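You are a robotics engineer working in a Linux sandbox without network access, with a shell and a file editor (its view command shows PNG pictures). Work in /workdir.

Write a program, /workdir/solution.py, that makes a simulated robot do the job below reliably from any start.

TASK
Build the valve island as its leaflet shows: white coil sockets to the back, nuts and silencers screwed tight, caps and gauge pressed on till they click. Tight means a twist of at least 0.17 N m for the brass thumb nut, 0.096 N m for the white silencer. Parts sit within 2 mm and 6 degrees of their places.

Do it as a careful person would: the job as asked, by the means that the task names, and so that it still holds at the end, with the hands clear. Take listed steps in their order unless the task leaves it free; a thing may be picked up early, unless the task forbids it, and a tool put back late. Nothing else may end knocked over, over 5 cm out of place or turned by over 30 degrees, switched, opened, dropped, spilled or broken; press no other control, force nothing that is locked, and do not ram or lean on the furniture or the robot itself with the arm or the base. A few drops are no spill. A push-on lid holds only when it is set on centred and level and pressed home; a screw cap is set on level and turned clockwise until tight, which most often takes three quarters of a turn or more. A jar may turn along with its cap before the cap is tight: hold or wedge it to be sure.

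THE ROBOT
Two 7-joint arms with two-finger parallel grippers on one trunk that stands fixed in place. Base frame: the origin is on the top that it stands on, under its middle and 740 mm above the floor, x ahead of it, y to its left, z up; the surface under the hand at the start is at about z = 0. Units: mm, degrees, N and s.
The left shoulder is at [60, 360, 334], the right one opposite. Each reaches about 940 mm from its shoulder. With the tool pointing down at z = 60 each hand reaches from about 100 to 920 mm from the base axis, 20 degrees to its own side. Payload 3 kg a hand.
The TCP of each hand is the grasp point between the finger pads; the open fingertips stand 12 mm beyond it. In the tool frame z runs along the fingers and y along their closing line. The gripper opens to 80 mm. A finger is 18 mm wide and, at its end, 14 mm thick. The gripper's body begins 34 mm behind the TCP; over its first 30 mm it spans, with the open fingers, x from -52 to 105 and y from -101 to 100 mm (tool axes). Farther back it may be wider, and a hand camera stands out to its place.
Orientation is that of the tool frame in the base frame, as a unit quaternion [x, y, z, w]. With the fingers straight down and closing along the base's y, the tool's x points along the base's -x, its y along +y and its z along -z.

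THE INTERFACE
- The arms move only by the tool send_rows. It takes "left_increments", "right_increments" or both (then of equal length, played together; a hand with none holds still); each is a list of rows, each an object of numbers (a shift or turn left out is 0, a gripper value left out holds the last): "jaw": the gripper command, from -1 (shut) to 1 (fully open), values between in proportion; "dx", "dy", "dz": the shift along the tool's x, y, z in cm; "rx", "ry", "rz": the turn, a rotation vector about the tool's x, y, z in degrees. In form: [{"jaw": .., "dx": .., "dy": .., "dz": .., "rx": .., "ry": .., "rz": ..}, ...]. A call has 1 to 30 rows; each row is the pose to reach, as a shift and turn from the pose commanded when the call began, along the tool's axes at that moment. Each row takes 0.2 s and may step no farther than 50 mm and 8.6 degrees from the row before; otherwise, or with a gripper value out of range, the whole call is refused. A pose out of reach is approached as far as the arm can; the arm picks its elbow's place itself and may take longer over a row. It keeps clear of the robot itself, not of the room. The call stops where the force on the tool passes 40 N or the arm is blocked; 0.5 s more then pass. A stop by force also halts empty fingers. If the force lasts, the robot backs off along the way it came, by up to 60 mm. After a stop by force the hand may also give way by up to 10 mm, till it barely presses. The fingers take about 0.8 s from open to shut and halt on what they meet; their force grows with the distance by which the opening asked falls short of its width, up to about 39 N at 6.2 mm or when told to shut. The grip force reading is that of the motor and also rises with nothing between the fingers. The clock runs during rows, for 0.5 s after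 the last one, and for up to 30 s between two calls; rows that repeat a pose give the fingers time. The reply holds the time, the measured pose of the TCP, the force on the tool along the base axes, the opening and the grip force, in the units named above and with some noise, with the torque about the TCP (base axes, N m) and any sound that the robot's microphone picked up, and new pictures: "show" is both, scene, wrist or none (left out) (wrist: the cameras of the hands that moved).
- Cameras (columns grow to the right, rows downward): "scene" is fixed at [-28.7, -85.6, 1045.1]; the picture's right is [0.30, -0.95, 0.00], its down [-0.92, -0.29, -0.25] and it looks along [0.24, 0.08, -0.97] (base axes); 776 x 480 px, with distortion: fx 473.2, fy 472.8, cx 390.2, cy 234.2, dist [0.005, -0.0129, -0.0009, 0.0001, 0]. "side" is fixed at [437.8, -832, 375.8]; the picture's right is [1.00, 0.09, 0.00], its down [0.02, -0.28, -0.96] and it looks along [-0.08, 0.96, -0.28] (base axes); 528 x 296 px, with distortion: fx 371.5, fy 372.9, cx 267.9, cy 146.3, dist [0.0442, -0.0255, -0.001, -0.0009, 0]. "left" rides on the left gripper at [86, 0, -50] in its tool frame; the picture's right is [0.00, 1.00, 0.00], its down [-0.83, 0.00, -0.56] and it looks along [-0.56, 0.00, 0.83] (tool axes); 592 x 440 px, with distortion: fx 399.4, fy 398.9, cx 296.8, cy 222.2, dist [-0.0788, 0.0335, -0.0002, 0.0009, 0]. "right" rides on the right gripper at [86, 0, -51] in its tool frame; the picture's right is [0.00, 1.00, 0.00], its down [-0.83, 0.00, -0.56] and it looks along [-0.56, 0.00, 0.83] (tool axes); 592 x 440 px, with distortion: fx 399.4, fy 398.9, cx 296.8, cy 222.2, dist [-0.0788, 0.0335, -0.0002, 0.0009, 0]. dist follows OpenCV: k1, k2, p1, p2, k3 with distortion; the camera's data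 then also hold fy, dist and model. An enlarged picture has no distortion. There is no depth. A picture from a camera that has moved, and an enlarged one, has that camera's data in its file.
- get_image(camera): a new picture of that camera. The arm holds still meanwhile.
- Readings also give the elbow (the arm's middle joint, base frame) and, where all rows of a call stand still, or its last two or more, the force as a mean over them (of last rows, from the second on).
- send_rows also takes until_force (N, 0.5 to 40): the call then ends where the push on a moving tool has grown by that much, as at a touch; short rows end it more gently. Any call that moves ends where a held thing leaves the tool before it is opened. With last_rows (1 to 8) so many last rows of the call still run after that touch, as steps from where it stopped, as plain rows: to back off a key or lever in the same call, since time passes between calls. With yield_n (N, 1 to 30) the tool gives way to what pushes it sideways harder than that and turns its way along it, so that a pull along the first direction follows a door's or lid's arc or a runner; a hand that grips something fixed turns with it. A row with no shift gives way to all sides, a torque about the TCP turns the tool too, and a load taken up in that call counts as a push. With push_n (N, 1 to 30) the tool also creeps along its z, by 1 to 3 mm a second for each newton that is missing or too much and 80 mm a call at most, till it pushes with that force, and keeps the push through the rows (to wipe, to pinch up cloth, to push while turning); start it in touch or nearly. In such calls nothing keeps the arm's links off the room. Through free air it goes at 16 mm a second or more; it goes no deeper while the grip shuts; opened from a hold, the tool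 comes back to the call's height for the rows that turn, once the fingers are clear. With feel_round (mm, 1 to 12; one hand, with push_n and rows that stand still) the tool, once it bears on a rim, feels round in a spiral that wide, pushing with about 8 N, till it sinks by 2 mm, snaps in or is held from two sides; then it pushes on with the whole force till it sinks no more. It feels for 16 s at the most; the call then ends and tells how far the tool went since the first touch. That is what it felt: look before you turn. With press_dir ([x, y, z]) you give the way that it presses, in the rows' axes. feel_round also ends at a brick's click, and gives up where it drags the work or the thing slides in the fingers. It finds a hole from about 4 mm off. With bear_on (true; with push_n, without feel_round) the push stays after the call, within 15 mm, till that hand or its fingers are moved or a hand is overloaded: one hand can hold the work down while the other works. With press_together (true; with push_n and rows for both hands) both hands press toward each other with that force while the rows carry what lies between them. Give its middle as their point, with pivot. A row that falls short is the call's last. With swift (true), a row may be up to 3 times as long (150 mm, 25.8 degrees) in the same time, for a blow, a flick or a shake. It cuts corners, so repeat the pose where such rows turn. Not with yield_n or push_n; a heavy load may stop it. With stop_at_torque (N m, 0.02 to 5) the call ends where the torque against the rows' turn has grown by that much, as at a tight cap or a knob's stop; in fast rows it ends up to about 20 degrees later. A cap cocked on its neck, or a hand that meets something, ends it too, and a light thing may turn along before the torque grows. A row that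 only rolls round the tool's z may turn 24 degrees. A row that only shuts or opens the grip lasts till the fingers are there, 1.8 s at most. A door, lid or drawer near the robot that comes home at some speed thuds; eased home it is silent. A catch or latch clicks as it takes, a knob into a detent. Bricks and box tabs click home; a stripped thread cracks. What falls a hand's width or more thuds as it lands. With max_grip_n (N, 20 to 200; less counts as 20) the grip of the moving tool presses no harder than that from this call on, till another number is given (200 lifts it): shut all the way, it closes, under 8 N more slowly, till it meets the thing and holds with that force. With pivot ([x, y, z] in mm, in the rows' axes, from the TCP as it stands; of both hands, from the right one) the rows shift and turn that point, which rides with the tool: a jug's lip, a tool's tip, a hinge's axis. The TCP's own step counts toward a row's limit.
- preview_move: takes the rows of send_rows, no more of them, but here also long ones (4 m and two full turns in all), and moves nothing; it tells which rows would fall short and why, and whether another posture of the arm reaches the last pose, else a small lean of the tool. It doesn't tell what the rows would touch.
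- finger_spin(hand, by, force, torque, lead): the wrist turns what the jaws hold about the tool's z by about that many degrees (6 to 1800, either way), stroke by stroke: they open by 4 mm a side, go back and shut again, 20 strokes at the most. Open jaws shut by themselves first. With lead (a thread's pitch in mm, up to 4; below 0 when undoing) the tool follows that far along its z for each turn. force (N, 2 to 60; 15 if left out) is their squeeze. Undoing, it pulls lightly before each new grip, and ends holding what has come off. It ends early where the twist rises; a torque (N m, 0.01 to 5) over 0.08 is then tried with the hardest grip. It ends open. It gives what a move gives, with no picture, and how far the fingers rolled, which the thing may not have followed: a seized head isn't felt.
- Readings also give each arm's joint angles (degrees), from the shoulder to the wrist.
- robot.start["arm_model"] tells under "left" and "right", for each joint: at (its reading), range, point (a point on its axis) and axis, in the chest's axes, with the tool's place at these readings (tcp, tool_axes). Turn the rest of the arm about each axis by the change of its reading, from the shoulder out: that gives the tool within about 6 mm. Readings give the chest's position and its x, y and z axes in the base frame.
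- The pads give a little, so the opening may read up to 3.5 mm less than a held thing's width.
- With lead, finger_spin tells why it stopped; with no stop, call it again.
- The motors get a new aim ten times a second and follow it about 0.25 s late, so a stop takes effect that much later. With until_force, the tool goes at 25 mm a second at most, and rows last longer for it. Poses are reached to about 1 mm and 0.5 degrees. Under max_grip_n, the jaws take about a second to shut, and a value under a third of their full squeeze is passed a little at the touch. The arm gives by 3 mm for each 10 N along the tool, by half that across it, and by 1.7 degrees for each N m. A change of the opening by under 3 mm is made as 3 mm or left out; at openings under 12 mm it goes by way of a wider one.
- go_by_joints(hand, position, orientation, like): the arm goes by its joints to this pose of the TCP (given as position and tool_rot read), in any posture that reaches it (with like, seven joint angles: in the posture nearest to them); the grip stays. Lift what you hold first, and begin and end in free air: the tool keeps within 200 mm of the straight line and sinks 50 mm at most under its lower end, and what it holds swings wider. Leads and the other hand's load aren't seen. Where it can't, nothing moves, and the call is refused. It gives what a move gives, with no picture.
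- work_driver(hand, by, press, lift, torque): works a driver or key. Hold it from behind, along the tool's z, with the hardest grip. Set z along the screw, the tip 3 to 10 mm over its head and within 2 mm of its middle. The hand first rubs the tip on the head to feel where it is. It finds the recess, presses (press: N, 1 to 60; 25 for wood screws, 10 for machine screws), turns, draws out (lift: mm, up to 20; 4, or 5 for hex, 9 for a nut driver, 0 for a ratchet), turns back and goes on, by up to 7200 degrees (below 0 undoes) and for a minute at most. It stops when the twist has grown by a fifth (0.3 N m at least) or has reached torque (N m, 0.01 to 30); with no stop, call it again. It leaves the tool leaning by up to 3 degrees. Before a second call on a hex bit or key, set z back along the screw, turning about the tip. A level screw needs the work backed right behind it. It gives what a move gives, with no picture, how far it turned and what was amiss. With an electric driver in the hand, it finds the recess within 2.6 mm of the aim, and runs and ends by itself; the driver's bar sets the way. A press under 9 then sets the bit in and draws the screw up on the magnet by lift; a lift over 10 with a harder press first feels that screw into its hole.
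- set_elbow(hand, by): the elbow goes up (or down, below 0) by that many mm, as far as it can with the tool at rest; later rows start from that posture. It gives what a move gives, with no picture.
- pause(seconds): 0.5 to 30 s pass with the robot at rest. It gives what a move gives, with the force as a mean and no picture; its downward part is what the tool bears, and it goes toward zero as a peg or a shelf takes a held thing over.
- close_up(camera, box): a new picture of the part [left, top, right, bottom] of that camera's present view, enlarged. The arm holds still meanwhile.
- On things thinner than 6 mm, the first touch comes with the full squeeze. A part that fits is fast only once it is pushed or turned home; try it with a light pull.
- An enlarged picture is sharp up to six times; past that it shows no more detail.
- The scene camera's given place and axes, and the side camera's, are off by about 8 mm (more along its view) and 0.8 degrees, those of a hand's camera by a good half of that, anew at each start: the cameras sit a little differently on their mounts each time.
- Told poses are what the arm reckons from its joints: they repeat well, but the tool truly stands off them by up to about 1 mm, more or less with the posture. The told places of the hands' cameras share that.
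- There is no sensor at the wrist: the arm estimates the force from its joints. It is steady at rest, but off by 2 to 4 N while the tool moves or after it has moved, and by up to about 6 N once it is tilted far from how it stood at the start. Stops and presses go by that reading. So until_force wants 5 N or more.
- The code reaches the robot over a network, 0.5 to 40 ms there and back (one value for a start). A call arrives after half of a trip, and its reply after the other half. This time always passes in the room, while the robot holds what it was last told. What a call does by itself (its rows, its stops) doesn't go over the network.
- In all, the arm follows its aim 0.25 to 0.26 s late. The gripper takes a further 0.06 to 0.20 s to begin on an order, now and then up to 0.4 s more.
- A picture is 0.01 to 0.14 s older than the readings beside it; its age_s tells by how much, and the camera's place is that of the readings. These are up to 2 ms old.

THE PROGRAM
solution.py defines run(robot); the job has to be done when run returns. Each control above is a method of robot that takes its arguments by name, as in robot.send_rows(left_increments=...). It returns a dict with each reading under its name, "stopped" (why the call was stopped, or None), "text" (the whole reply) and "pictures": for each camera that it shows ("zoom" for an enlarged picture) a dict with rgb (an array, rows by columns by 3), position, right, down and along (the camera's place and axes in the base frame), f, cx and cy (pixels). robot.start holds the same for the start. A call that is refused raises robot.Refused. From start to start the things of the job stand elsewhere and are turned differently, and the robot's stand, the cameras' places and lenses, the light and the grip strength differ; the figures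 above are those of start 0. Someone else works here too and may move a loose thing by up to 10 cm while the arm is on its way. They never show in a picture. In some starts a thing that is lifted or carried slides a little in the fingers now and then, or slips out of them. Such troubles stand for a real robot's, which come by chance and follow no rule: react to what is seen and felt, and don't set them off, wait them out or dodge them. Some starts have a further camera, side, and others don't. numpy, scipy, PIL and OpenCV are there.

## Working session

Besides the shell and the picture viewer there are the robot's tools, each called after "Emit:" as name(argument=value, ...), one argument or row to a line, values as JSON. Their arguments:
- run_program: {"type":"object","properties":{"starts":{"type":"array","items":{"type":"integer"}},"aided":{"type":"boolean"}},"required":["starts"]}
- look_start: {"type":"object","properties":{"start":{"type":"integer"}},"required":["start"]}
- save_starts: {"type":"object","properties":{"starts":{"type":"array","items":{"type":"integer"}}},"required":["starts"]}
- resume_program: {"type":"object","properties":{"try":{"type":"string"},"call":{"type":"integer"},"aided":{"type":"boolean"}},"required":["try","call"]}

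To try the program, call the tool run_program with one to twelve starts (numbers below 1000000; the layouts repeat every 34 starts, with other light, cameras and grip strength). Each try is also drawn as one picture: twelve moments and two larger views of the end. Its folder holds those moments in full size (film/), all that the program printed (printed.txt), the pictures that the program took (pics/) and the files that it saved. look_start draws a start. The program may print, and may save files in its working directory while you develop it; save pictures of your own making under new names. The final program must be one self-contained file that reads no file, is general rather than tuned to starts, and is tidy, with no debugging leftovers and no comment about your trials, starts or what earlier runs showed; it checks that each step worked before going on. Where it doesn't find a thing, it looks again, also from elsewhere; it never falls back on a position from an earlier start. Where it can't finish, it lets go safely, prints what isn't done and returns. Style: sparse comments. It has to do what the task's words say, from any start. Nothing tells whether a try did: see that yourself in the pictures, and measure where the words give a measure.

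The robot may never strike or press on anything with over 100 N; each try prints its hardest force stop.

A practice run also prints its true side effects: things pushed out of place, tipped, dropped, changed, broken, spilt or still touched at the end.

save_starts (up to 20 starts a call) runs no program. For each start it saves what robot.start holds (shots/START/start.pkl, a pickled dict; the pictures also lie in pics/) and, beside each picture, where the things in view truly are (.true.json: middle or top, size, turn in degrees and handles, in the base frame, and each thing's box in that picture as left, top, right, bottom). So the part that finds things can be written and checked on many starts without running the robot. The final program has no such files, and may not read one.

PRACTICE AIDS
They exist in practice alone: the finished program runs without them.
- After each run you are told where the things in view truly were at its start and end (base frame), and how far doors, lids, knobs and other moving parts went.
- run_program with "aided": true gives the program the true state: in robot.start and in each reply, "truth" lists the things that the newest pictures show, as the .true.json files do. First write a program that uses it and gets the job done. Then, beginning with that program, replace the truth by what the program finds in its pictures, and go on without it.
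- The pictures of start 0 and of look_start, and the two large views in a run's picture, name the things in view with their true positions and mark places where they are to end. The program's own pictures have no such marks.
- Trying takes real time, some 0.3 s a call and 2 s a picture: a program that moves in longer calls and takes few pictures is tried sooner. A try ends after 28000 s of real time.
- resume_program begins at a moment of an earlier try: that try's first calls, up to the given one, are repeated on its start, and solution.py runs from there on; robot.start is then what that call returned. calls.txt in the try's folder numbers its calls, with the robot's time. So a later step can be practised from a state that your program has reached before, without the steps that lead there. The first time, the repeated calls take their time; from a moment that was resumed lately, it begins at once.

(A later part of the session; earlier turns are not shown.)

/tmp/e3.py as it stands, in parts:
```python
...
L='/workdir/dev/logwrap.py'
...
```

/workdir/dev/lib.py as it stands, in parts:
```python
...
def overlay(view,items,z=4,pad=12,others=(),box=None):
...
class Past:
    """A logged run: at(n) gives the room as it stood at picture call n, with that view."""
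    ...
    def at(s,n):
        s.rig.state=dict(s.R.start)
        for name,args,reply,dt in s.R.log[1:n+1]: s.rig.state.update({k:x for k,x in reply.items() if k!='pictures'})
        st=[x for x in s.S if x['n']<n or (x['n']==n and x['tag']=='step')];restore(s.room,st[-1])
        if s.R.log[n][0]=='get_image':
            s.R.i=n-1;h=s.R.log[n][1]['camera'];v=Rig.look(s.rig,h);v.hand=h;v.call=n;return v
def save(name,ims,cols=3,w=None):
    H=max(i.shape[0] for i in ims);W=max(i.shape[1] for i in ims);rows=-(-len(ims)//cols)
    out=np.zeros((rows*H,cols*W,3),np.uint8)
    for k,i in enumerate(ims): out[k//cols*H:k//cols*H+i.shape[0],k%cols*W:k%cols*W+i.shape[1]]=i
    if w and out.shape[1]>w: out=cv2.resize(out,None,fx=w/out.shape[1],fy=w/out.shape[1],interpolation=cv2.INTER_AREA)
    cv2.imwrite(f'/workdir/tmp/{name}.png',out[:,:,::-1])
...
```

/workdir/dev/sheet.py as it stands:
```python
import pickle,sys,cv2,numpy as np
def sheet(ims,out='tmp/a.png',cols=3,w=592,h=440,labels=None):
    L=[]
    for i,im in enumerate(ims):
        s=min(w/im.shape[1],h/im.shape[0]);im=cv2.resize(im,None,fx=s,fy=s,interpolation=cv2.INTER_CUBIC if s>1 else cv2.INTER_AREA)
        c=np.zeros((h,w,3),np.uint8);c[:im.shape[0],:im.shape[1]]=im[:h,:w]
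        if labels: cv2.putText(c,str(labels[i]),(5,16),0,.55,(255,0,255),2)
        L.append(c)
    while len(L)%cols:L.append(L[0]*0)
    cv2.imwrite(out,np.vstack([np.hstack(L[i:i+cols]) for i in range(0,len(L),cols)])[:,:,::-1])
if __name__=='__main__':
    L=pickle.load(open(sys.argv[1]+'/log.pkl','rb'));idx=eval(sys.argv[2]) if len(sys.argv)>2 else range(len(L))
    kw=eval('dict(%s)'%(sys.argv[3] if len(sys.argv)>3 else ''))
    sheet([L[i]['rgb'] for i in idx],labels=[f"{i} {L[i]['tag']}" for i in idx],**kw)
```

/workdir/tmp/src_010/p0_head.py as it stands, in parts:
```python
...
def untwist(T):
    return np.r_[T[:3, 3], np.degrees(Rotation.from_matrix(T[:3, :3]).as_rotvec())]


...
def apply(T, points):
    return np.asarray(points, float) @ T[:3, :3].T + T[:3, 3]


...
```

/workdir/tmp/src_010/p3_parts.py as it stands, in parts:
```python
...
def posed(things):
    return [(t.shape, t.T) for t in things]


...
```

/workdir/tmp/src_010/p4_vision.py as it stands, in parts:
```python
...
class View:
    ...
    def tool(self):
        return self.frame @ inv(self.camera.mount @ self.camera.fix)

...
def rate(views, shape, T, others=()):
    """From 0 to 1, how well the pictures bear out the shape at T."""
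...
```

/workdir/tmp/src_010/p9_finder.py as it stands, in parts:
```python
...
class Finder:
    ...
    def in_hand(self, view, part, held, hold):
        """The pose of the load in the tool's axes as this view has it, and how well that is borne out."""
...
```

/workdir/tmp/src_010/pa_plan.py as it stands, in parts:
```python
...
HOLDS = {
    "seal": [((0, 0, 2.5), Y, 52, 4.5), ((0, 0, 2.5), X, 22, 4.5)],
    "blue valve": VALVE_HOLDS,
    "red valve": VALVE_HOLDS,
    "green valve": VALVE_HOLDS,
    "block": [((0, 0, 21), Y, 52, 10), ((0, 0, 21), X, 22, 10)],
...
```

View /workdir/tmp/a.png

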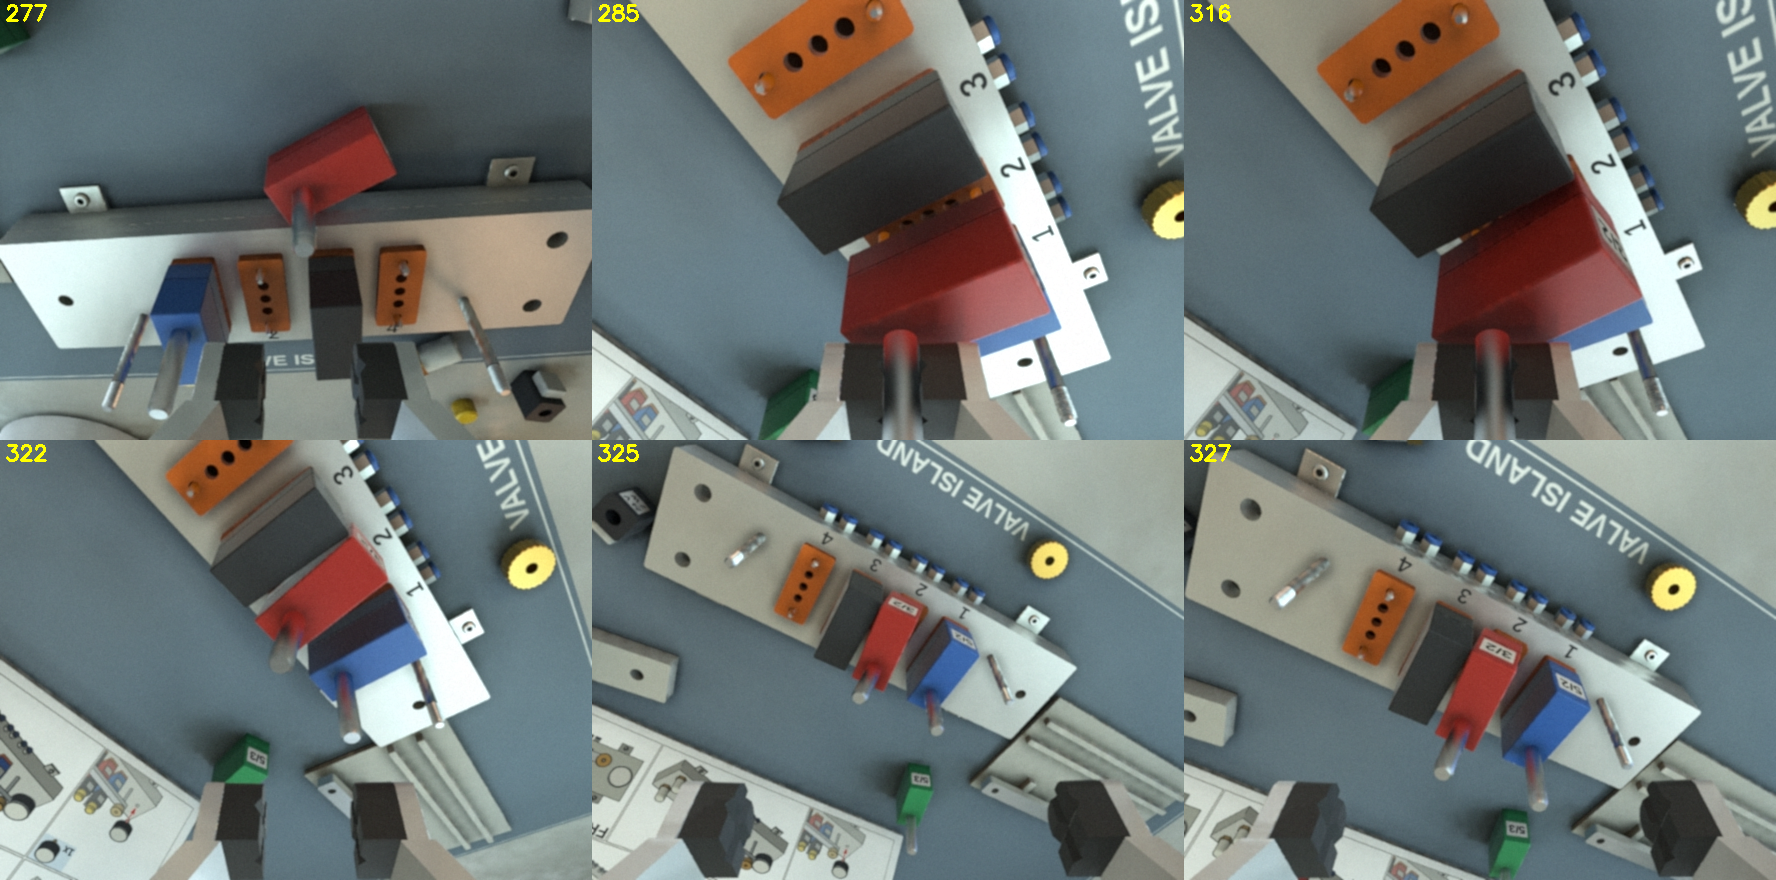

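```bash
cd /workdir/dev; rm -f ../tmp/a.png; cat > t63.py <<'E'
from lib import *
P=Past('010_start50');ims=[]
for n in (285,316):
    v=P.at(n);part,held=P.room.loads[v.hand];hold=HOLDS[part.name][0]
    print(untwist(held),apply(held,hold[0]))
    others=posed(P.room.things)
    new,sc=P.F.in_hand(v,part,held,hold)
    for H in (held,new):
        T=v.tool@H;print(n,rate([v],part.shape,T,others),apply(H,hold[0]))
        ims.append(overlay(v,[(part.shape,T)],3,others=others,box=(200,130,520,440)))
save('a',ims,2,1800)
E
python3 t63.py; cat ../src/p4_vision.py | sed -n 95,307p
```

```text
[  6.24  11.44  49.13 173.67 -46.44  -0.07] [-0.34  0.    1.18]
285 0.24448612553937332 [-0.34  0.    1.18]
285 0.47455576555307993 [-3.91  0.15  3.91]
[  4.71  11.54  51.54 172.18 -49.    -3.02] [-3.91  0.15  3.91]
316 0.20375299927199997 [-3.91  0.15  3.91]
316 0.3861033504637881 [-2.84  0.3   5.31]
    def colours(self):
        """Log colour, with the mat's brightness at zero and the camera's cast taken out."""
        return np.log(self.smooth + 8) - (self.camera.mat + (0.1, 0.0, -0.02)).astype(np.float32)

    @property
    def tones(self):
        """One plane for each tone: 100 where the pixel has it, less where sheen or shade could hide it."""
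        if "tones" not in self.cache:
            colours = self.colours
            chroma, light = colours @ CHROMA.T, colours.mean(2)
            hue = np.degrees(np.arctan2(chroma[..., 1], chroma[..., 0]))
            strength = np.linalg.norm(chroma, axis=2)
            planes = {None: light < -99, "hole": light < -99, "black": (light < -0.12) & (strength < 0.24),
                      "white": (light > -0.05) & (strength < 0.3) & (chroma[..., 1] > -0.05)}
            for name, (middle, spread, least) in PAINTS.items():
                planes[name] = (abs(wrap(hue - middle)) < spread) & (strength > least)
            tones = np.uint8([100 * planes[t] for t in TONES])
            tones[TONES.index("black")][~planes["black"] & (light < 0.25) & (strength < 0.2)] = 70
            for name, (middle, spread, least) in PAINTS.items():
                shaded = (light < -0.3) & (abs(wrap(hue - middle)) < 1.5 * spread) & (strength > 0.55 * least)
                tones[TONES.index(name)][shaded & ~planes[name]] = 80
            self.cache["tones"] = tones
        return self.cache["tones"]

    @property
    def ridges(self):
        """One plane for each of eight normals: up to 255 where a sharp edge stands out of grain and shading."""
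        if "ridges" not in self.cache:
            x, y = np.meshgrid(*[np.arange(-7.0, 8.0)] * 2)
            image, planes = self.rgb @ np.vstack([np.full(3, 1 / 3), CHROMA]).T.astype(np.float32), []
            for angle in np.arange(8) * np.pi / 8:
                across, along = x * np.cos(angle) + y * np.sin(angle), y * np.cos(angle) - x * np.sin(angle)
                kernels = [across * np.exp(-0.5 * ((across / s) ** 2 + (along / 2) ** 2)) for s in (1.0, 3.0)]
                fine, broad = (np.sqrt(cv2.filter2D(image, -1, k / (k * across).sum()) ** 2 @ np.ones(3, np.float32))
                               for k in kernels)
                step = np.maximum(fine - 0.8 * broad, 0) ** 2
                floor = (1.5 * np.quantile(fine[::4, ::4], 0.3) + 0.004 * image[..., 0]) ** 2
                planes.append(255 * step / (step + floor))
            self.cache["ridges"] = np.uint8(planes)
        return self.cache["ridges"]

    def lookup(self, planes, which, uv):
        x, y = np.clip(np.rint(uv), 0, (self.width - 1, self.height - 1)).astype(int).T
        return planes[which, y, x].T

    def has_tone(self, uv, tones):
        return self.lookup(self.tones, tones, uv) == 100


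def lit(shape, T, points):
    """A weight that is small near the foot of a thing, where it stands in its own shade."""
    heights = shape.corners @ T[2, :3] + T[2, 3]
    return np.clip((points[:, 2] - heights.min()) / min(0.7 * np.ptp(heights), 18), 0.2, 1)


def ridge_of(normals):
    return np.rint(np.arctan2(normals[:, 1], normals[:, 0]) * 8 / np.pi).astype(int) % 8


class Outline:
    """The edges of a posed shape that a view shows, and the contrast across each of them."""

    def __init__(self, view, shape, T, others=(), reach=4.0, step=0.5):
        self.step, self.slack = step, max(1.0, 0.5 * view.focal[0] / np.linalg.norm(view.eye - T[:3, 3]))
        e = shape.edges
        front = np.einsum("nki,ni->nk", e[:, 2:], unit(apply(inv(T), view.eye) - e[:, 0]))
        rim = (front[:, 0] > 0) != (front[:, 1] > 0)
        pick = np.flatnonzero(rim | (shape.sharp & (front.min(1) > 0.12)))
        points = apply(T, e[pick, 0])
        uv = view.project(points)
        keep = view.inside(uv, 3)
        keep[keep] = ~view.hidden(points[keep], [(shape, T), *others])
        self.share = keep.mean() if len(keep) else 0.0
        pick, self.points, self.uv = pick[keep], points[keep], uv[keep]
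        self.own, self.rim, self.tones = e[pick, 0], rim[pick], shape.edge_tones[pick]
        self.count = len(pick)
        self.plain = np.where(self.rim, 1.0, np.where(shape.bevelled[pick], 0.15, 0.6))
        if not self.count:
            return
        along = view.project(self.points + e[pick, 1] @ T[:3, :3].T) - self.uv
        length = np.linalg.norm(along, axis=1)
        self.weight = np.minimum(length, 6.0) / 3 * lit(shape, T, self.points) * shape.edge_weights[pick]
        along = unit(along)
        self.normal = along[:, ::-1] * (1, -1)
        slope = np.stack([view.project(self.points + 0.1 * a) - self.uv for a in np.eye(3)], 2) * 10
        pull = np.einsum("nk,nki->ni", self.normal, slope)
        marks = self.tones == TONES.index("hole")
        out = np.where(marks[:, None], np.cross(e[pick, 1], UP), e[pick, 2] + e[pick, 3]) @ T[:3, :3].T
        sign = np.where((pull * out).sum(1) < 0, -1.0, 1.0)[:, None]
        self.normal, self.pull = self.normal * sign, pull * sign
        n = int(max(reach, 2.5 * self.slack * (reach > 0)) / self.step) + 2
        offsets = np.arange(-n, n + 1) * self.step
        line = self.uv[:, None] + offsets[:, None] * self.normal[:, None]
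        aside = (along * np.minimum(length / 3, 2.0)[:, None])[:, None]
        colour = sum(view.sample(view.smooth, line + k * aside) for k in (-1, 0, 1)) / 3
        change = colour[:, 2:] - colour[:, :-2]
        grey = change.mean(2)
        self.offsets = offsets[1:-1]
        self.slope = np.sqrt(grey ** 2 + 4 * ((change - grey[..., None]) ** 2).mean(2))
        painted = self.rim & (self.tones >= TONES.index("orange"))
        inner = view.has_tone(line[:, 1:-1] - 2 * self.normal[:, None], self.tones)
        outer = view.has_tone(line[:, 1:-1] + 2.5 * self.normal[:, None], self.tones)
        trust = np.where(painted[:, None], np.where(inner, np.where(outer, 0.5, 1.0), 0.25), 1.0)
        darker = self.rim & (self.tones == TONES.index("black"))
        trust = np.where(darker[:, None] & (grey < 0), 0.4, trust)
        self.merit = trust * view.lookup(view.ridges, ridge_of(self.normal), line[:, 1:-1]) / 255

    def peaks(self, spread):
        """For each edge point the offset of the likeliest edge in the picture, and its merit."""
        s = self.slope
        top = (s[:, 1:-1] >= s[:, :-2]) & (s[:, 1:-1] > s[:, 2:])
        merit = self.merit[:, 1:-1] * top
        k = np.argmax(merit ** 2 * np.exp(-0.5 * (self.offsets[1:-1] / spread) ** 2), 1)
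        rows = np.arange(self.count)
        a, b, c = s[rows, k], s[rows, k + 1], s[rows, k + 2]
        between = np.clip(0.5 * (a - c) / np.minimum(a - 2 * b + c, -1e-6), -0.5, 0.5)
        return self.offsets[k + 1] + between * self.step, merit[rows, k]

    def agreement(self):
        """How much of the outline is borne out, on the whole and on its weakest side."""
        if self.count < 8:
            return 0.0
        offset, merit = self.peaks(1.5 * self.slack)
        near = np.exp(-0.5 * (offset / self.slack) ** 2) * np.minimum(merit / 0.6, 1)
        weight = self.weight * self.plain
        mean, a = near @ weight / weight.sum(), np.arange(8) * np.pi / 4
        sides = (self.normal @ [np.cos(a), np.sin(a)]).clip(0) ** 2 * weight[:, None]
        spare = 0.02 * weight.sum()
        return float(0.6 * mean + 0.4 * ((near @ sides + spare * mean) / (sides.sum(0) + spare)).min())


ON_TABLE = (30, 30, 0.01, 0.01, 0.01, 30)


def fit(views, shape, T, others=(), free=ON_TABLE, axes=np.eye(3), spreads=(4, 3, 2, 1.5, 1, 1), riders=(),
        pivot=None):
    """Moves T until the shape's edges lie on the pictures' edges; free is how far each of the three
    shifts and three turns about the given axes may plausibly go. Riders are posed shapes that move along."""
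    pivot, moved = shape.middle if pivot is None else pivot, np.zeros(6)
    basis, start = pose(apply(T, pivot), axes), T
    stiffness = np.diag(1 / np.array(free, float) ** 2)
    for spread in spreads:
        rows, misses, weights = [], [], []
        group = [(shape, T)] + [(s, T @ inv(start) @ S) for s, S in riders]
        for view, member in itertools.product(views, group):
            o = Outline(view, *member, [*others, *(g for g in group if g is not member)], 2 * spread)
            if o.count >= 6:
                offset, merit = o.peaks(spread)
                arm = o.points - apply(T, pivot)
                rows.append(np.c_[o.pull @ axes, np.radians(np.cross(arm, o.pull)) @ axes])
                misses.append(offset)
                weights.append(o.weight * merit ** 2)
        if not rows:
            break
        J, miss, weight = np.vstack(rows), np.concatenate(misses), np.concatenate(weights)
        step = np.zeros(6)
        for _ in range(4):
            w = weight / (1 + ((miss - J @ step) / (0.5 * spread)) ** 2) ** 2
            step = np.linalg.solve(J.T @ (J * w[:, None]) + stiffness, J.T @ (w * miss) - stiffness @ moved)
        moved += step
        T = basis @ twist(moved) @ inv(basis) @ start
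    return T


def coat(view, shape, T, others=()):
    """Pixels, tones and weights of the painted faces in view; each tone counts about alike."""
    points = apply(T, shape.skin[:, 0])
    facing = (shape.skin[:, 1] @ T[:3, :3].T * unit(view.eye - points)).sum(1)
    uv = view.project(points)
    keep = (facing > 0.2) & (shape.skin_tones > 0) & view.inside(uv)
    keep[keep] = ~view.hidden(points[keep], [(shape, T), *others])
    tones, area = shape.skin_tones[keep], (facing * lit(shape, T, points))[keep]
    total = np.bincount(tones, area)
    weight = area * (np.minimum(total / max(total.sum(), 1e-6), 0.3) / np.maximum(total, 1e-6))[tones]
    return uv[keep], tones, weight / max(weight.sum(), 1e-6)


def tone_fill(view, shape, T, others=()):
    uv, tones, weight = coat(view, shape, T, others)
    return view.lookup(view.tones, tones, uv) @ weight / 100 if len(uv) else 1.0


def best_slide(view, shape, T, slides, blur, others=()):
    """The merit and the pose of the shape after the best of these shifts, taking edges up to blur mm off."""
    middle = apply(T, shape.middle)
    size = int(2 * blur * view.focal[0] / np.linalg.norm(view.eye - middle)) | 1
    if size not in view.cache:
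        view.cache[size] = np.array([cv2.blur(cv2.dilate(p, np.ones((size, size))), (3, 3)) for p in view.ridges])
    o, (uv, tones, weight) = Outline(view, shape, T, others, 0.0), coat(view, shape, T, others)
    if o.count < 12:
        return 0.0, T
    moves = (view.project(middle + slides) - view.project(middle))[None]
    edges = o.weight @ view.lookup(view.cache[size], ridge_of(o.normal), o.uv[:, None] + moves) / o.weight.sum() / 255
    few = slice(None, None, len(uv) // 60 + 1)
    fill = weight[few] @ view.lookup(view.tones, tones[few], uv[few, None] + moves) / 100 / weight[few].sum() \
        if len(uv) else 1.0
    merit = edges * (0.2 + 0.8 * fill)
    return merit.max(), shift(*slides[np.argmax(merit)]) @ T


def rate(views, shape, T, others=()):
    """From 0 to 1, how well the pictures bear out the shape at T."""
    total, weights, most = 0.0, 1e-6, 0.0
    for view in views:
        o = Outline(view, shape, T, others, 3.0)
        if o.count >= 12:
            painted = o.rim & (o.tones >= TONES.index("orange"))
            spill = view.has_tone(o.uv[painted] + 4 * o.normal[painted], o.tones[painted]).sum() / (o.rim.sum() + 1)
            weight = o.weight.sum() * o.share
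            total += weight * o.agreement() * (0.2 + 0.8 * tone_fill(view, shape, T, others)) * (1 - spill)
            weights += weight
            most = max(most, o.share)
    return total / weights * min(1.0, most / 0.4)
```

View /workdir/tmp/a.png

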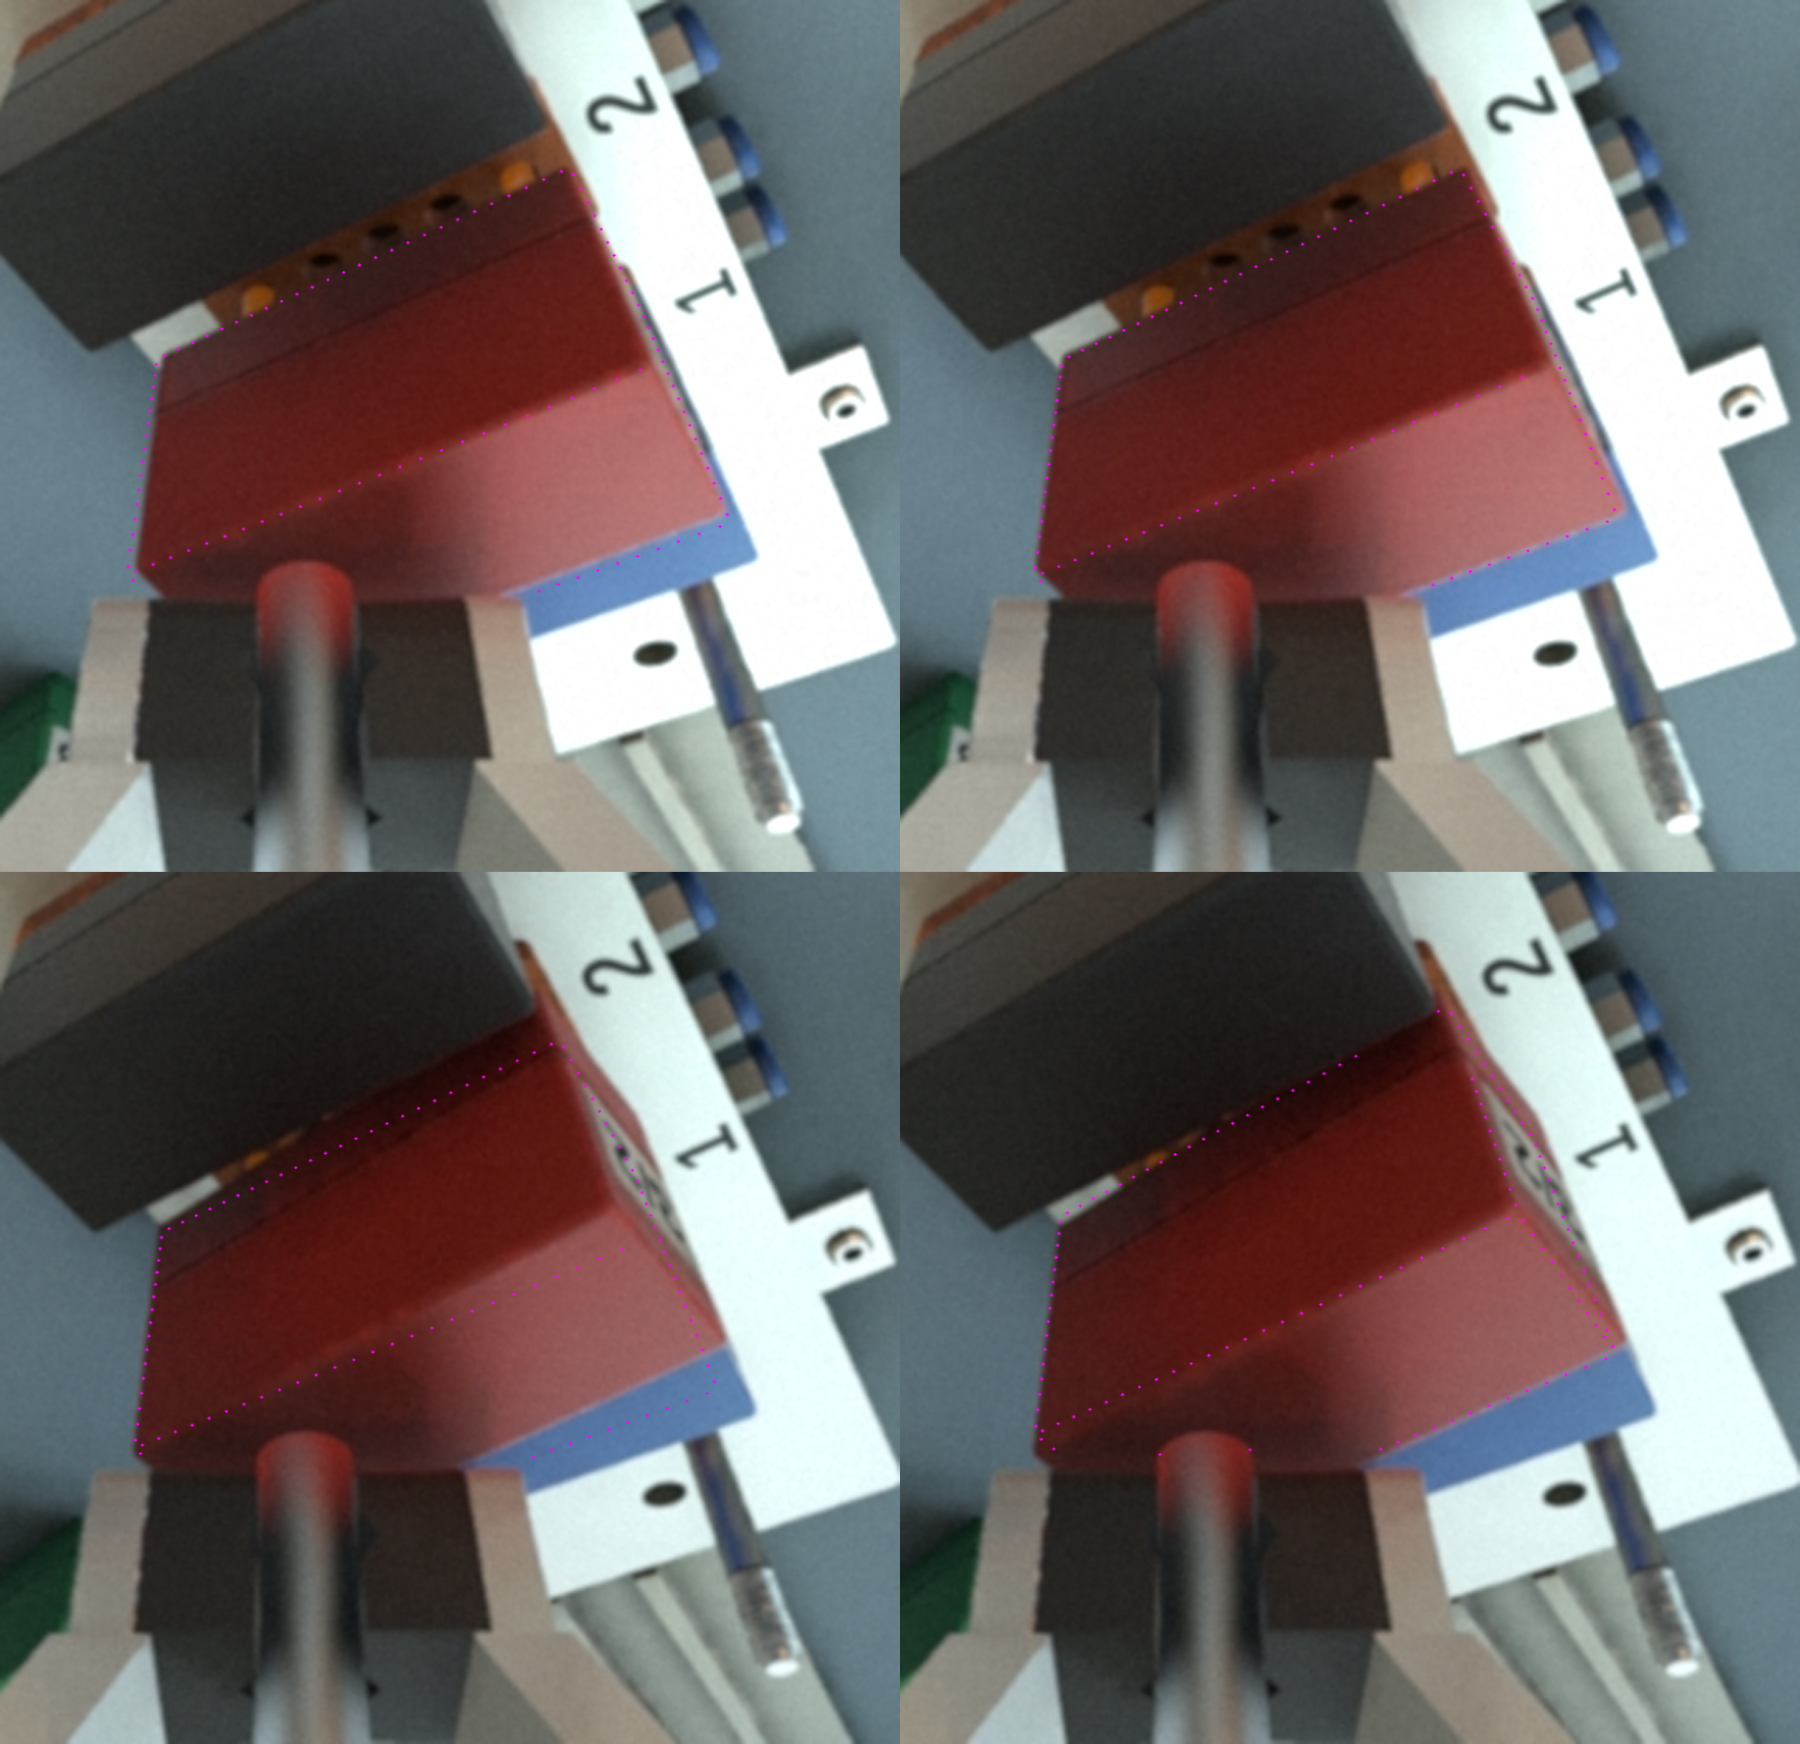

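```bash
cd /workdir/dev; python3 - <<'E'
import glob,re,collections
out=collections.defaultdict(list)
for f in sorted(glob.glob('../runs/010_*/dbg.txt')):
    step=None;L=open(f).read().split('\n')
    for i,l in enumerate(L):
        if 'STEP' in l: step=l.split('STEP ')[1].split(' t ')[0]
        if 'in_hand' in l:
            nums=[float(x) for x in re.findall(r'-?\d+\.?\d*',l.split('in_hand')[1])]
            stops=0
            for m in L[i+1:]:
                if 'peck' in m or 'in_hand' in m or 'STEP' in m: break
                stops+='stop' in m
            out[step.split()[-1]].append((f.split('/')[2][4:],int(l.split()[0]),step[:3],nums[:7],stops))
import numpy as np
for k,v in out.items():
    a=np.array([x[3] for x in v]);print(k,len(v),'median',np.median(a,0).round(2),'mad',np.median(abs(a-np.median(a,0)),0).round(2),'p10 score',np.quantile(a[:,6],.1).round(2))
for k in out:
  for x in out[k]:
    if max(map(abs,x[3][:3]))>1.0 or x[3][6]<0.5 or (x[4]>1 and k in('valve','seal','block','bar','coil')): print(x)
E
cat dims.py | head -40
```

```text
seal 48 median [-0.12  0.02 -0.2  -0.12 -0.15  0.04  0.67] mad [0.3  0.08 0.18 0.5  0.14 0.26 0.17] p10 score 0.51
block 12 median [-1.41  0.    1.43 -0.05  1.66  0.3   0.87] mad [0.25 0.07 0.73 0.16 0.68 0.23 0.02] p10 score 0.8
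valve 37 median [-0.54  0.01  0.89  0.    0.    0.09  0.68] mad [0.54 0.15 0.77 0.21 0.46 0.43 0.09] p10 score 0.41
bar 9 median [ 0.   -0.08 -0.12 -0.01  0.07 -0.02  0.71] mad [0.   0.03 0.1  0.01 0.12 0.02 0.06] p10 score 0.64
nut 18 median [-0.16 -0.06  0.04  0.01  0.34 -0.    0.84] mad [0.18 0.07 0.07 0.02 0.14 0.02 0.09] p10 score 0.62
coil 34 median [-0.86  0.02  0.44  0.   -0.15 -0.01  0.76] mad [0.52 0.09 0.29 0.17 0.28 0.18 0.05] p10 score 0.54
cap 30 median [0.15 0.   0.14 0.   0.   0.   0.62] mad [0.16 0.1  0.14 0.01 0.15 0.   0.15] p10 score 0.25
silencer 24 median [ 0.06 -0.06 -0.06  0.    0.12  0.    0.55] mad [0.2  0.06 0.17 0.01 0.24 0.02 0.11] p10 score 0.37
gauge 12 median [-0.32  0.1  -0.02 -0.01 -0.07  0.    0.86] mad [0.26 0.08 0.26 0.09 0.18 0.   0.05] p10 score 0.63
('start34', 139, 'sea', [-0.18, 0.01, -0.23, -0.66, -0.38, 0.42, 0.49], 0)
('start35', 140, 'sea', [-0.33, -0.01, -0.28, 0.93, -0.13, -0.56, 0.46], 0)
('start37', 92, 'sea', [-0.06, -0.1, 2.01, 0.42, -0.25, -0.25, 0.78], 0)
('start40', 325, 'sea', [-0.25, -0.04, -0.21, -1.03, -0.14, 0.64, 0.48], 0)
('start41', 89, 'sea', [0.34, 0.27, -1.19, -2.65, -0.65, -0.05, 0.67], 0)
('start41', 130, 'sea', [-1.11, 0.25, -0.74, -0.32, -0.38, 0.16, 0.59], 0)
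('start50', 98, 'sea', [1.07, 0.1, 0.79, -0.2, -0.18, 0.16, 0.54], 0)
('start51', 77, 'sea', [0.18, 0.18, -0.02, -0.79, -0.19, 0.46, 0.39], 0)
('start61', 101, 'sea', [-1.03, 0.08, 4.38, -0.03, -1.43, 0.06, 0.64], 0)
('start34', 162, 'blo', [-1.2, -0.13, 1.1, 0.41, -0.83, 0.63, 0.87], 0)
('start35', 195, 'blo', [-1.04, 0.06, -0.45, 0.31, -3.4, 0.25, 0.79], 1)
('start36', 197, 'blo', [-2.03, -0.0, 2.15, 0.15, 0.92, 0.98, 0.78], 0)
('start37', 246, 'blo', [-1.24, -0.18, 2.17, -0.18, 2.04, -0.43, 0.87], 1)
('start38', 144, 'blo', [-1.49, 0.05, -0.16, -0.02, -3.14, 0.33, 0.87], 1)
('start40', 348, 'blo', [-1.74, -0.15, 0.93, -0.13, 1.04, 0.32, 0.85], 0)
('start41', 149, 'blo', [-1.15, 0.23, 1.11, -0.07, 1.94, -0.28, 0.9], 0)
('start43', 266, 'blo', [-1.65, -0.08, 2.18, 0.12, 2.97, 0.23, 0.89], 0)
('start46', 330, 'blo', [-1.33, 0.01, 2.2, 0.13, 2.95, -0.0, 0.89], 0)
('start50', 202, 'blo', [-0.96, 0.02, 2.66, -0.21, 2.02, 0.46, 0.84], 0)
('start51', 163, 'blo', [-2.1, -0.02, 1.66, -0.78, 2.26, 0.29, 0.88], 0)
('start61', 164, 'blo', [-1.53, 0.09, 1.2, -0.18, 1.37, 0.64, 0.85], 0)
('start34', 265, 'red', [-1.23, 0.21, 1.86, 0.29, -1.05, 1.48, 0.71], 1)
('start35', 242, 'blu', [-0.65, 0.01, 1.57, -0.29, 0.2, -0.09, 0.76], 0)
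('start35', 266, 'red', [-2.42, -0.12, 1.3, -0.06, 1.12, 0.09, 0.96], 0)
('start35', 288, 'gre', [-1.66, 0.11, 1.81, 0.58, 0.1, 1.25, 0.75], 1)
('start36', 298, 'gre', [0.02, 0.23, 2.02, -0.16, 0.03, -0.11, 0.79], 0)
('start37', 268, 'blu', [-2.34, -0.86, 1.64, -1.43, 1.07, -0.22, 0.71], 0)
('start37', 349, 'gre', [2.75, -0.16, 8.4, -0.07, 12.57, 1.5, 0.79], 0)
('start37', 370, 'gre', [-1.24, -0.06, 2.01, -0.13, -1.54, 0.16, 0.77], 0)
('start38', 316, 'red', [-3.06, 0.1, 1.83, 0.12, 4.14, -1.45, 0.63], 0)
('start38', 431, 'gre', [-1.0, -0.15, 1.66, 0.55, -0.65, -1.38, 0.87], 0)
('start40', 370, 'blu', [0.0, 0.0, 0.0, 0.0, 0.0, 0.0, 0.29], 0)
('start40', 392, 'red', [-2.21, -0.87, 1.47, -1.12, 1.22, -0.88, 0.71], 0)
('start40', 411, 'gre', [-1.29, -0.42, 0.9, 0.15, 0.11, 1.83, 0.81], 0)
('start41', 172, 'blu', [0.0, 0.0, 0.0, 0.0, 0.0, 0.0, 0.27], 0)
('start41', 286, 'gre', [-0.08, 0.28, -0.1, 2.39, -0.25, 2.53, 0.77], 5)
('start43', 357, 'blu', [-2.19, 0.21, 1.43, -0.02, 0.32, 0.74, 0.71], 1)
('start43', 400, 'red', [-0.3, 0.28, 0.05, -0.11, -0.41, 0.06, 0.38], 0)
('start43', 428, 'gre', [-0.88, 0.1, 2.0, -0.25, 0.1, 0.04, 0.52], 1)
('start46', 351, 'blu', [-0.45, 0.34, 0.08, 0.18, -0.61, 1.24, 0.43], 0)
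('start46', 370, 'red', [-1.06, 0.16, 1.31, -0.17, 1.02, 0.17, 0.66], 0)
('start50', 265, 'blu', [-2.25, 0.08, 0.73, 0.41, 2.13, -0.3, 0.96], 0)
('start50', 285, 'red', [-3.57, 0.15, 2.73, -0.22, 2.01, -1.83, 0.47], 8)
('start50', 316, 'red', [1.06, 0.14, 1.41, 0.09, 1.47, -3.13, 0.39], 0)
('start51', 233, 'red', [0.12, -0.2, 0.24, 0.14, -0.46, 0.86, 0.47], 0)
('start61', 326, 'gre', [-0.54, 0.16, 1.67, 0.61, -1.79, 0.11, 0.63], 0)
('start37', 393, 'bar', [2.24, -0.14, -0.25, -0.32, 0.04, -0.02, 0.87], 0)
('start35', 346, 'nut', [-0.39, -0.07, 2.83, -0.35, 0.17, -0.21, 0.64], 1)
('start34', 947, 'coi', [-1.18, -0.08, 1.05, -0.29, -0.65, -0.36, 0.75], 0)
('start35', 499, 'coi', [-1.6, 0.06, 1.91, 0.21, 0.46, -0.39, 0.58], 0)
('start36', 542, 'coi', [-1.16, -0.0, 0.41, 0.05, -0.21, -0.35, 0.73], 0)
('start36', 567, 'coi', [-1.38, -0.18, 0.81, 0.03, -0.26, 0.31, 0.72], 1)
('start37', 687, 'coi', [0.14, -0.11, 0.04, 0.02, -0.11, -0.02, 0.46], 0)
('start38', 485, 'coi', [-1.74, 0.18, 1.0, -0.31, -0.54, 0.08, 0.79], 1)
('start38', 508, 'coi', [-1.76, -0.1, 1.4, 0.4, 6.33, -0.5, 0.67], 0)
('start40', 554, 'coi', [-1.32, -0.08, 0.47, -0.45, -0.95, -0.54, 0.81], 0)
('start41', 534, 'coi', [-1.52, 0.16, 0.17, 0.16, -1.51, -0.05, 0.6], 0)
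('start43', 692, 'coi', [0.06, 0.05, -0.05, -0.03, 0.02, -0.01, 0.37], 1)
('start46', 1254, 'coi', [-1.27, 0.04, 0.74, 0.35, -0.3, 0.31, 0.78], 0)
('start46', 1275, 'coi', [-1.77, 0.36, 0.4, 0.25, 0.98, 0.56, 0.83], 0)
('start51', 449, 'coi', [-1.2, 0.14, 0.5, 0.36, 0.93, 0.72, 0.76], 0)
('start51', 476, 'coi', [-1.05, -0.09, 2.94, -0.28, -1.0, -0.54, 0.77], 0)
('start51', 497, 'coi', [-1.09, 0.0, 3.0, -2.0, 1.319, 1.0, 1.0], 0)
('start61', 501, 'coi', [-1.15, -0.02, 0.58, -0.39, 0.58, -0.37, 0.76], 1)
('start35', 539, 'cap', [0.0, 0.0, 0.0, 0.0, -0.0, 0.0, 0.27], 1)
('start35', 583, 'cap', [0.12, 0.02, 0.04, -0.0, -0.09, -0.0, 0.39], 1)
('start37', 749, 'cap', [0.0, 0.0, 0.0, 0.0, 0.0, 0.0, 0.25], 1)
('start37', 808, 'cap', [-1.41, 0.05, 0.68, 0.48, -4.43, 0.39, 0.49], 1)
('start40', 692, 'cap', [0.0, 0.0, 0.0, 0.0, 0.0, 0.0, 0.27], 1)
('start46', 1452, 'cap', [0.0, 0.0, 0.0, 0.0, 0.0, 0.0, 0.24], 1)
('start46', 1515, 'cap', [0.21, 0.35, 0.09, 0.07, -0.19, 0.0, 0.32], 1)
('start51', 596, 'cap', [0.47, 0.05, -1.18, 0.38, -6.05, 0.02, 0.77], 1)
('start51', 677, 'cap', [0.0, 0.0, 0.0, 0.0, 0.0, -0.0, -0.0], 1)
('start61', 647, 'cap', [0.0, 0.0, 0.0, 0.0, 0.0, 0.0, 0.25], 1)
('start61', 760, 'cap', [0.56, -0.11, 1.62, -0.48, 0.25, -0.01, 0.82], 1)
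('start61', 858, 'cap', [0.0, 0.0, 0.0, 0.0, 0.0, 0.0, 0.29], 1)
('start35', 762, 'sil', [2.32, -0.08, -1.92, 0.11, 1.07, 0.27, 0.6], 1)
('start35', 802, 'sil', [-2.17, -0.0, 1.12, 0.5, -1.82, 1.02, 0.52], 2)
('start36', 887, 'sil', [0.01, -0.04, -0.02, 0.0, -0.04, 0.0, 0.46], 0)
('start38', 674, 'sil', [0.2, 0.01, 0.4, 0.0, -0.11, 0.0, 0.35], 0)
('start40', 906, 'sil', [0.15, -0.07, 0.11, 0.0, 0.22, 0.02, 0.43], 0)
('start41', 735, 'sil', [0.09, -0.02, -0.16, -0.01, 0.23, 0.01, 0.36], 1)
('start41', 830, 'sil', [0.35, 0.13, 0.5, 0.01, -0.12, -0.01, 0.38], 0)
('start43', 945, 'sil', [0.0, 0.0, 0.0, 0.0, 0.0, 0.0, 0.26], 0)
('start46', 1537, 'sil', [1.03, 0.28, -1.53, 0.23, 0.08, -0.16, 0.7], 1)
('start50', 736, 'sil', [0.09, -0.0, 0.04, -0.0, 0.17, -0.0, 0.45], 0)
('start51', 700, 'sil', [0.52, 0.14, -1.13, 0.4, 0.61, 1.52, 0.69], 1)
('start51', 762, 'sil', [-1.07, -0.1, 0.91, -0.04, 15.54, 0.03, 0.56], 0)
('start51', 768, 'sil', [-0.0, -0.13, 0.0, -0.01, -0.01, -0.01, 0.42], 0)
('start61', 880, 'sil', [-0.15, -0.07, -0.35, -0.0, 0.39, -0.02, 0.42], 1)
('start35', 997, 'gau', [-1.91, -0.07, 2.1, -0.11, 3.57, 0.04, 0.66], 2)
('start37', 1085, 'gau', [-0.86, -0.02, 2.03, 0.75, 7.72, -0.33, 0.63], 1)
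('start40', 990, 'gau', [0.42, -0.01, 2.89, -0.1, -0.08, -0.02, 0.9], 1)
('start50', 879, 'gau', [-4.02, 0.0, 2.87, -0.03, -5.6, 0.07, 0.86], 2)
('start51', 815, 'gau', [-0.37, 0.17, -0.21, 0.05, 0.49, -0.0, 0.3], 1)
from lib import *
cam=Camera();d=np.array([-2.9,-8.9,-7.6,-.62,.5,.45]);cam.fix=twist(d)
A=views_of('004_start10',{'right':cam});B=views_of('005_start10',{'right':cam});C=views_of('005_start44')
M=shift(293,29.6,28.7)@turn('z',-90.15)
def cost(views,s,T,others=()):
    c=0;n=0
    for v in views:
        o=Outline(v,s,T,others,4)
        if o.count<6: continue
        off,m=o.peaks(2);w=o.weight*m**2;c+=w@(off**2/(1+off**2/1.));n+=w.sum()
    return c/n
def tune(name,views,T,keys,free,D,steps=(1,.5,.25,.12),others=()):
    def ev(D,T):
        s=make_shapes(D)[name];T=fit(views,s,T,others,free=free,spreads=(3,2,1));return cost(views,s,T,others),T
    best,T=ev(D,T)
    for st in steps:
        for rep in range(2):
          for k in keys:
            for sg in(1,-1):
                while True:
                    E=dict(D);E[k]+=sg*st;c,T2=ev(E,T)
                    if c<best-1e-4: best,T=c,T2;D.update(E)
                    else:break
    print(name,{k:round(D[k],2) for k in keys},untwist(T),round(best,3));return T
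def tool(v,h='right'):
    r=v.p['read'];return pose(r[h+'_position'],Rotation.from_quat(r[h+'_tool_rot']).as_matrix())
if __name__=='__main__':
  D=dict(DIMS);S=make_shapes(D);out=[]
  for t in things(10): print(t['name'],t['centre'],t['size'],t['yaw'],t.get('foot_top_z'),end=' | ')
  print(untwist(tool(B[3])))
  Tt=tool(B[3]);g=shift(*Tt[:2,3],Tt[2,3]-50)@turn('z',-90)@shift(0,-12,0)
  out.append(overlay(B[3],[(S['green'],g)],2,box=(150,200,520,440)))
  p=B[5].on_level([[295,213]],16)[0];a,b=B[5].on_level([[158,183],[410,272]],16);print(a,b,np.linalg.norm(a-b))
  H=shift(*(a+b)[:2]/2,.7)@turn('z',np.degrees(np.arctan2(*(b-a)[1::-1])))
  out+=[overlay(B[i],[(S['holder'],H),(S['silencer'],H@shift(0,0,16))],2) for i in(5,6)]
  g=B[7].on_level([[289,330]],28)[0];print(g,B[8].on_level([[265,320]],28));G=shift(*g[:2],.7)
  out+=[overlay(B[i],[(S['gauge'],G)],4) for i in(7,8)]
  t=[t for t in things(10) if t['name']=='solenoid coil' and t['centre'][0]>200 and abs(t['centre'][1]+130)<40][0]
  K=shift(*t['centre'][:2],.7)@turn('z',t['yaw'])@shift(0,-4.5,0)
  out.append(overlay(B[6],[(S['coil'],K)],4))
```

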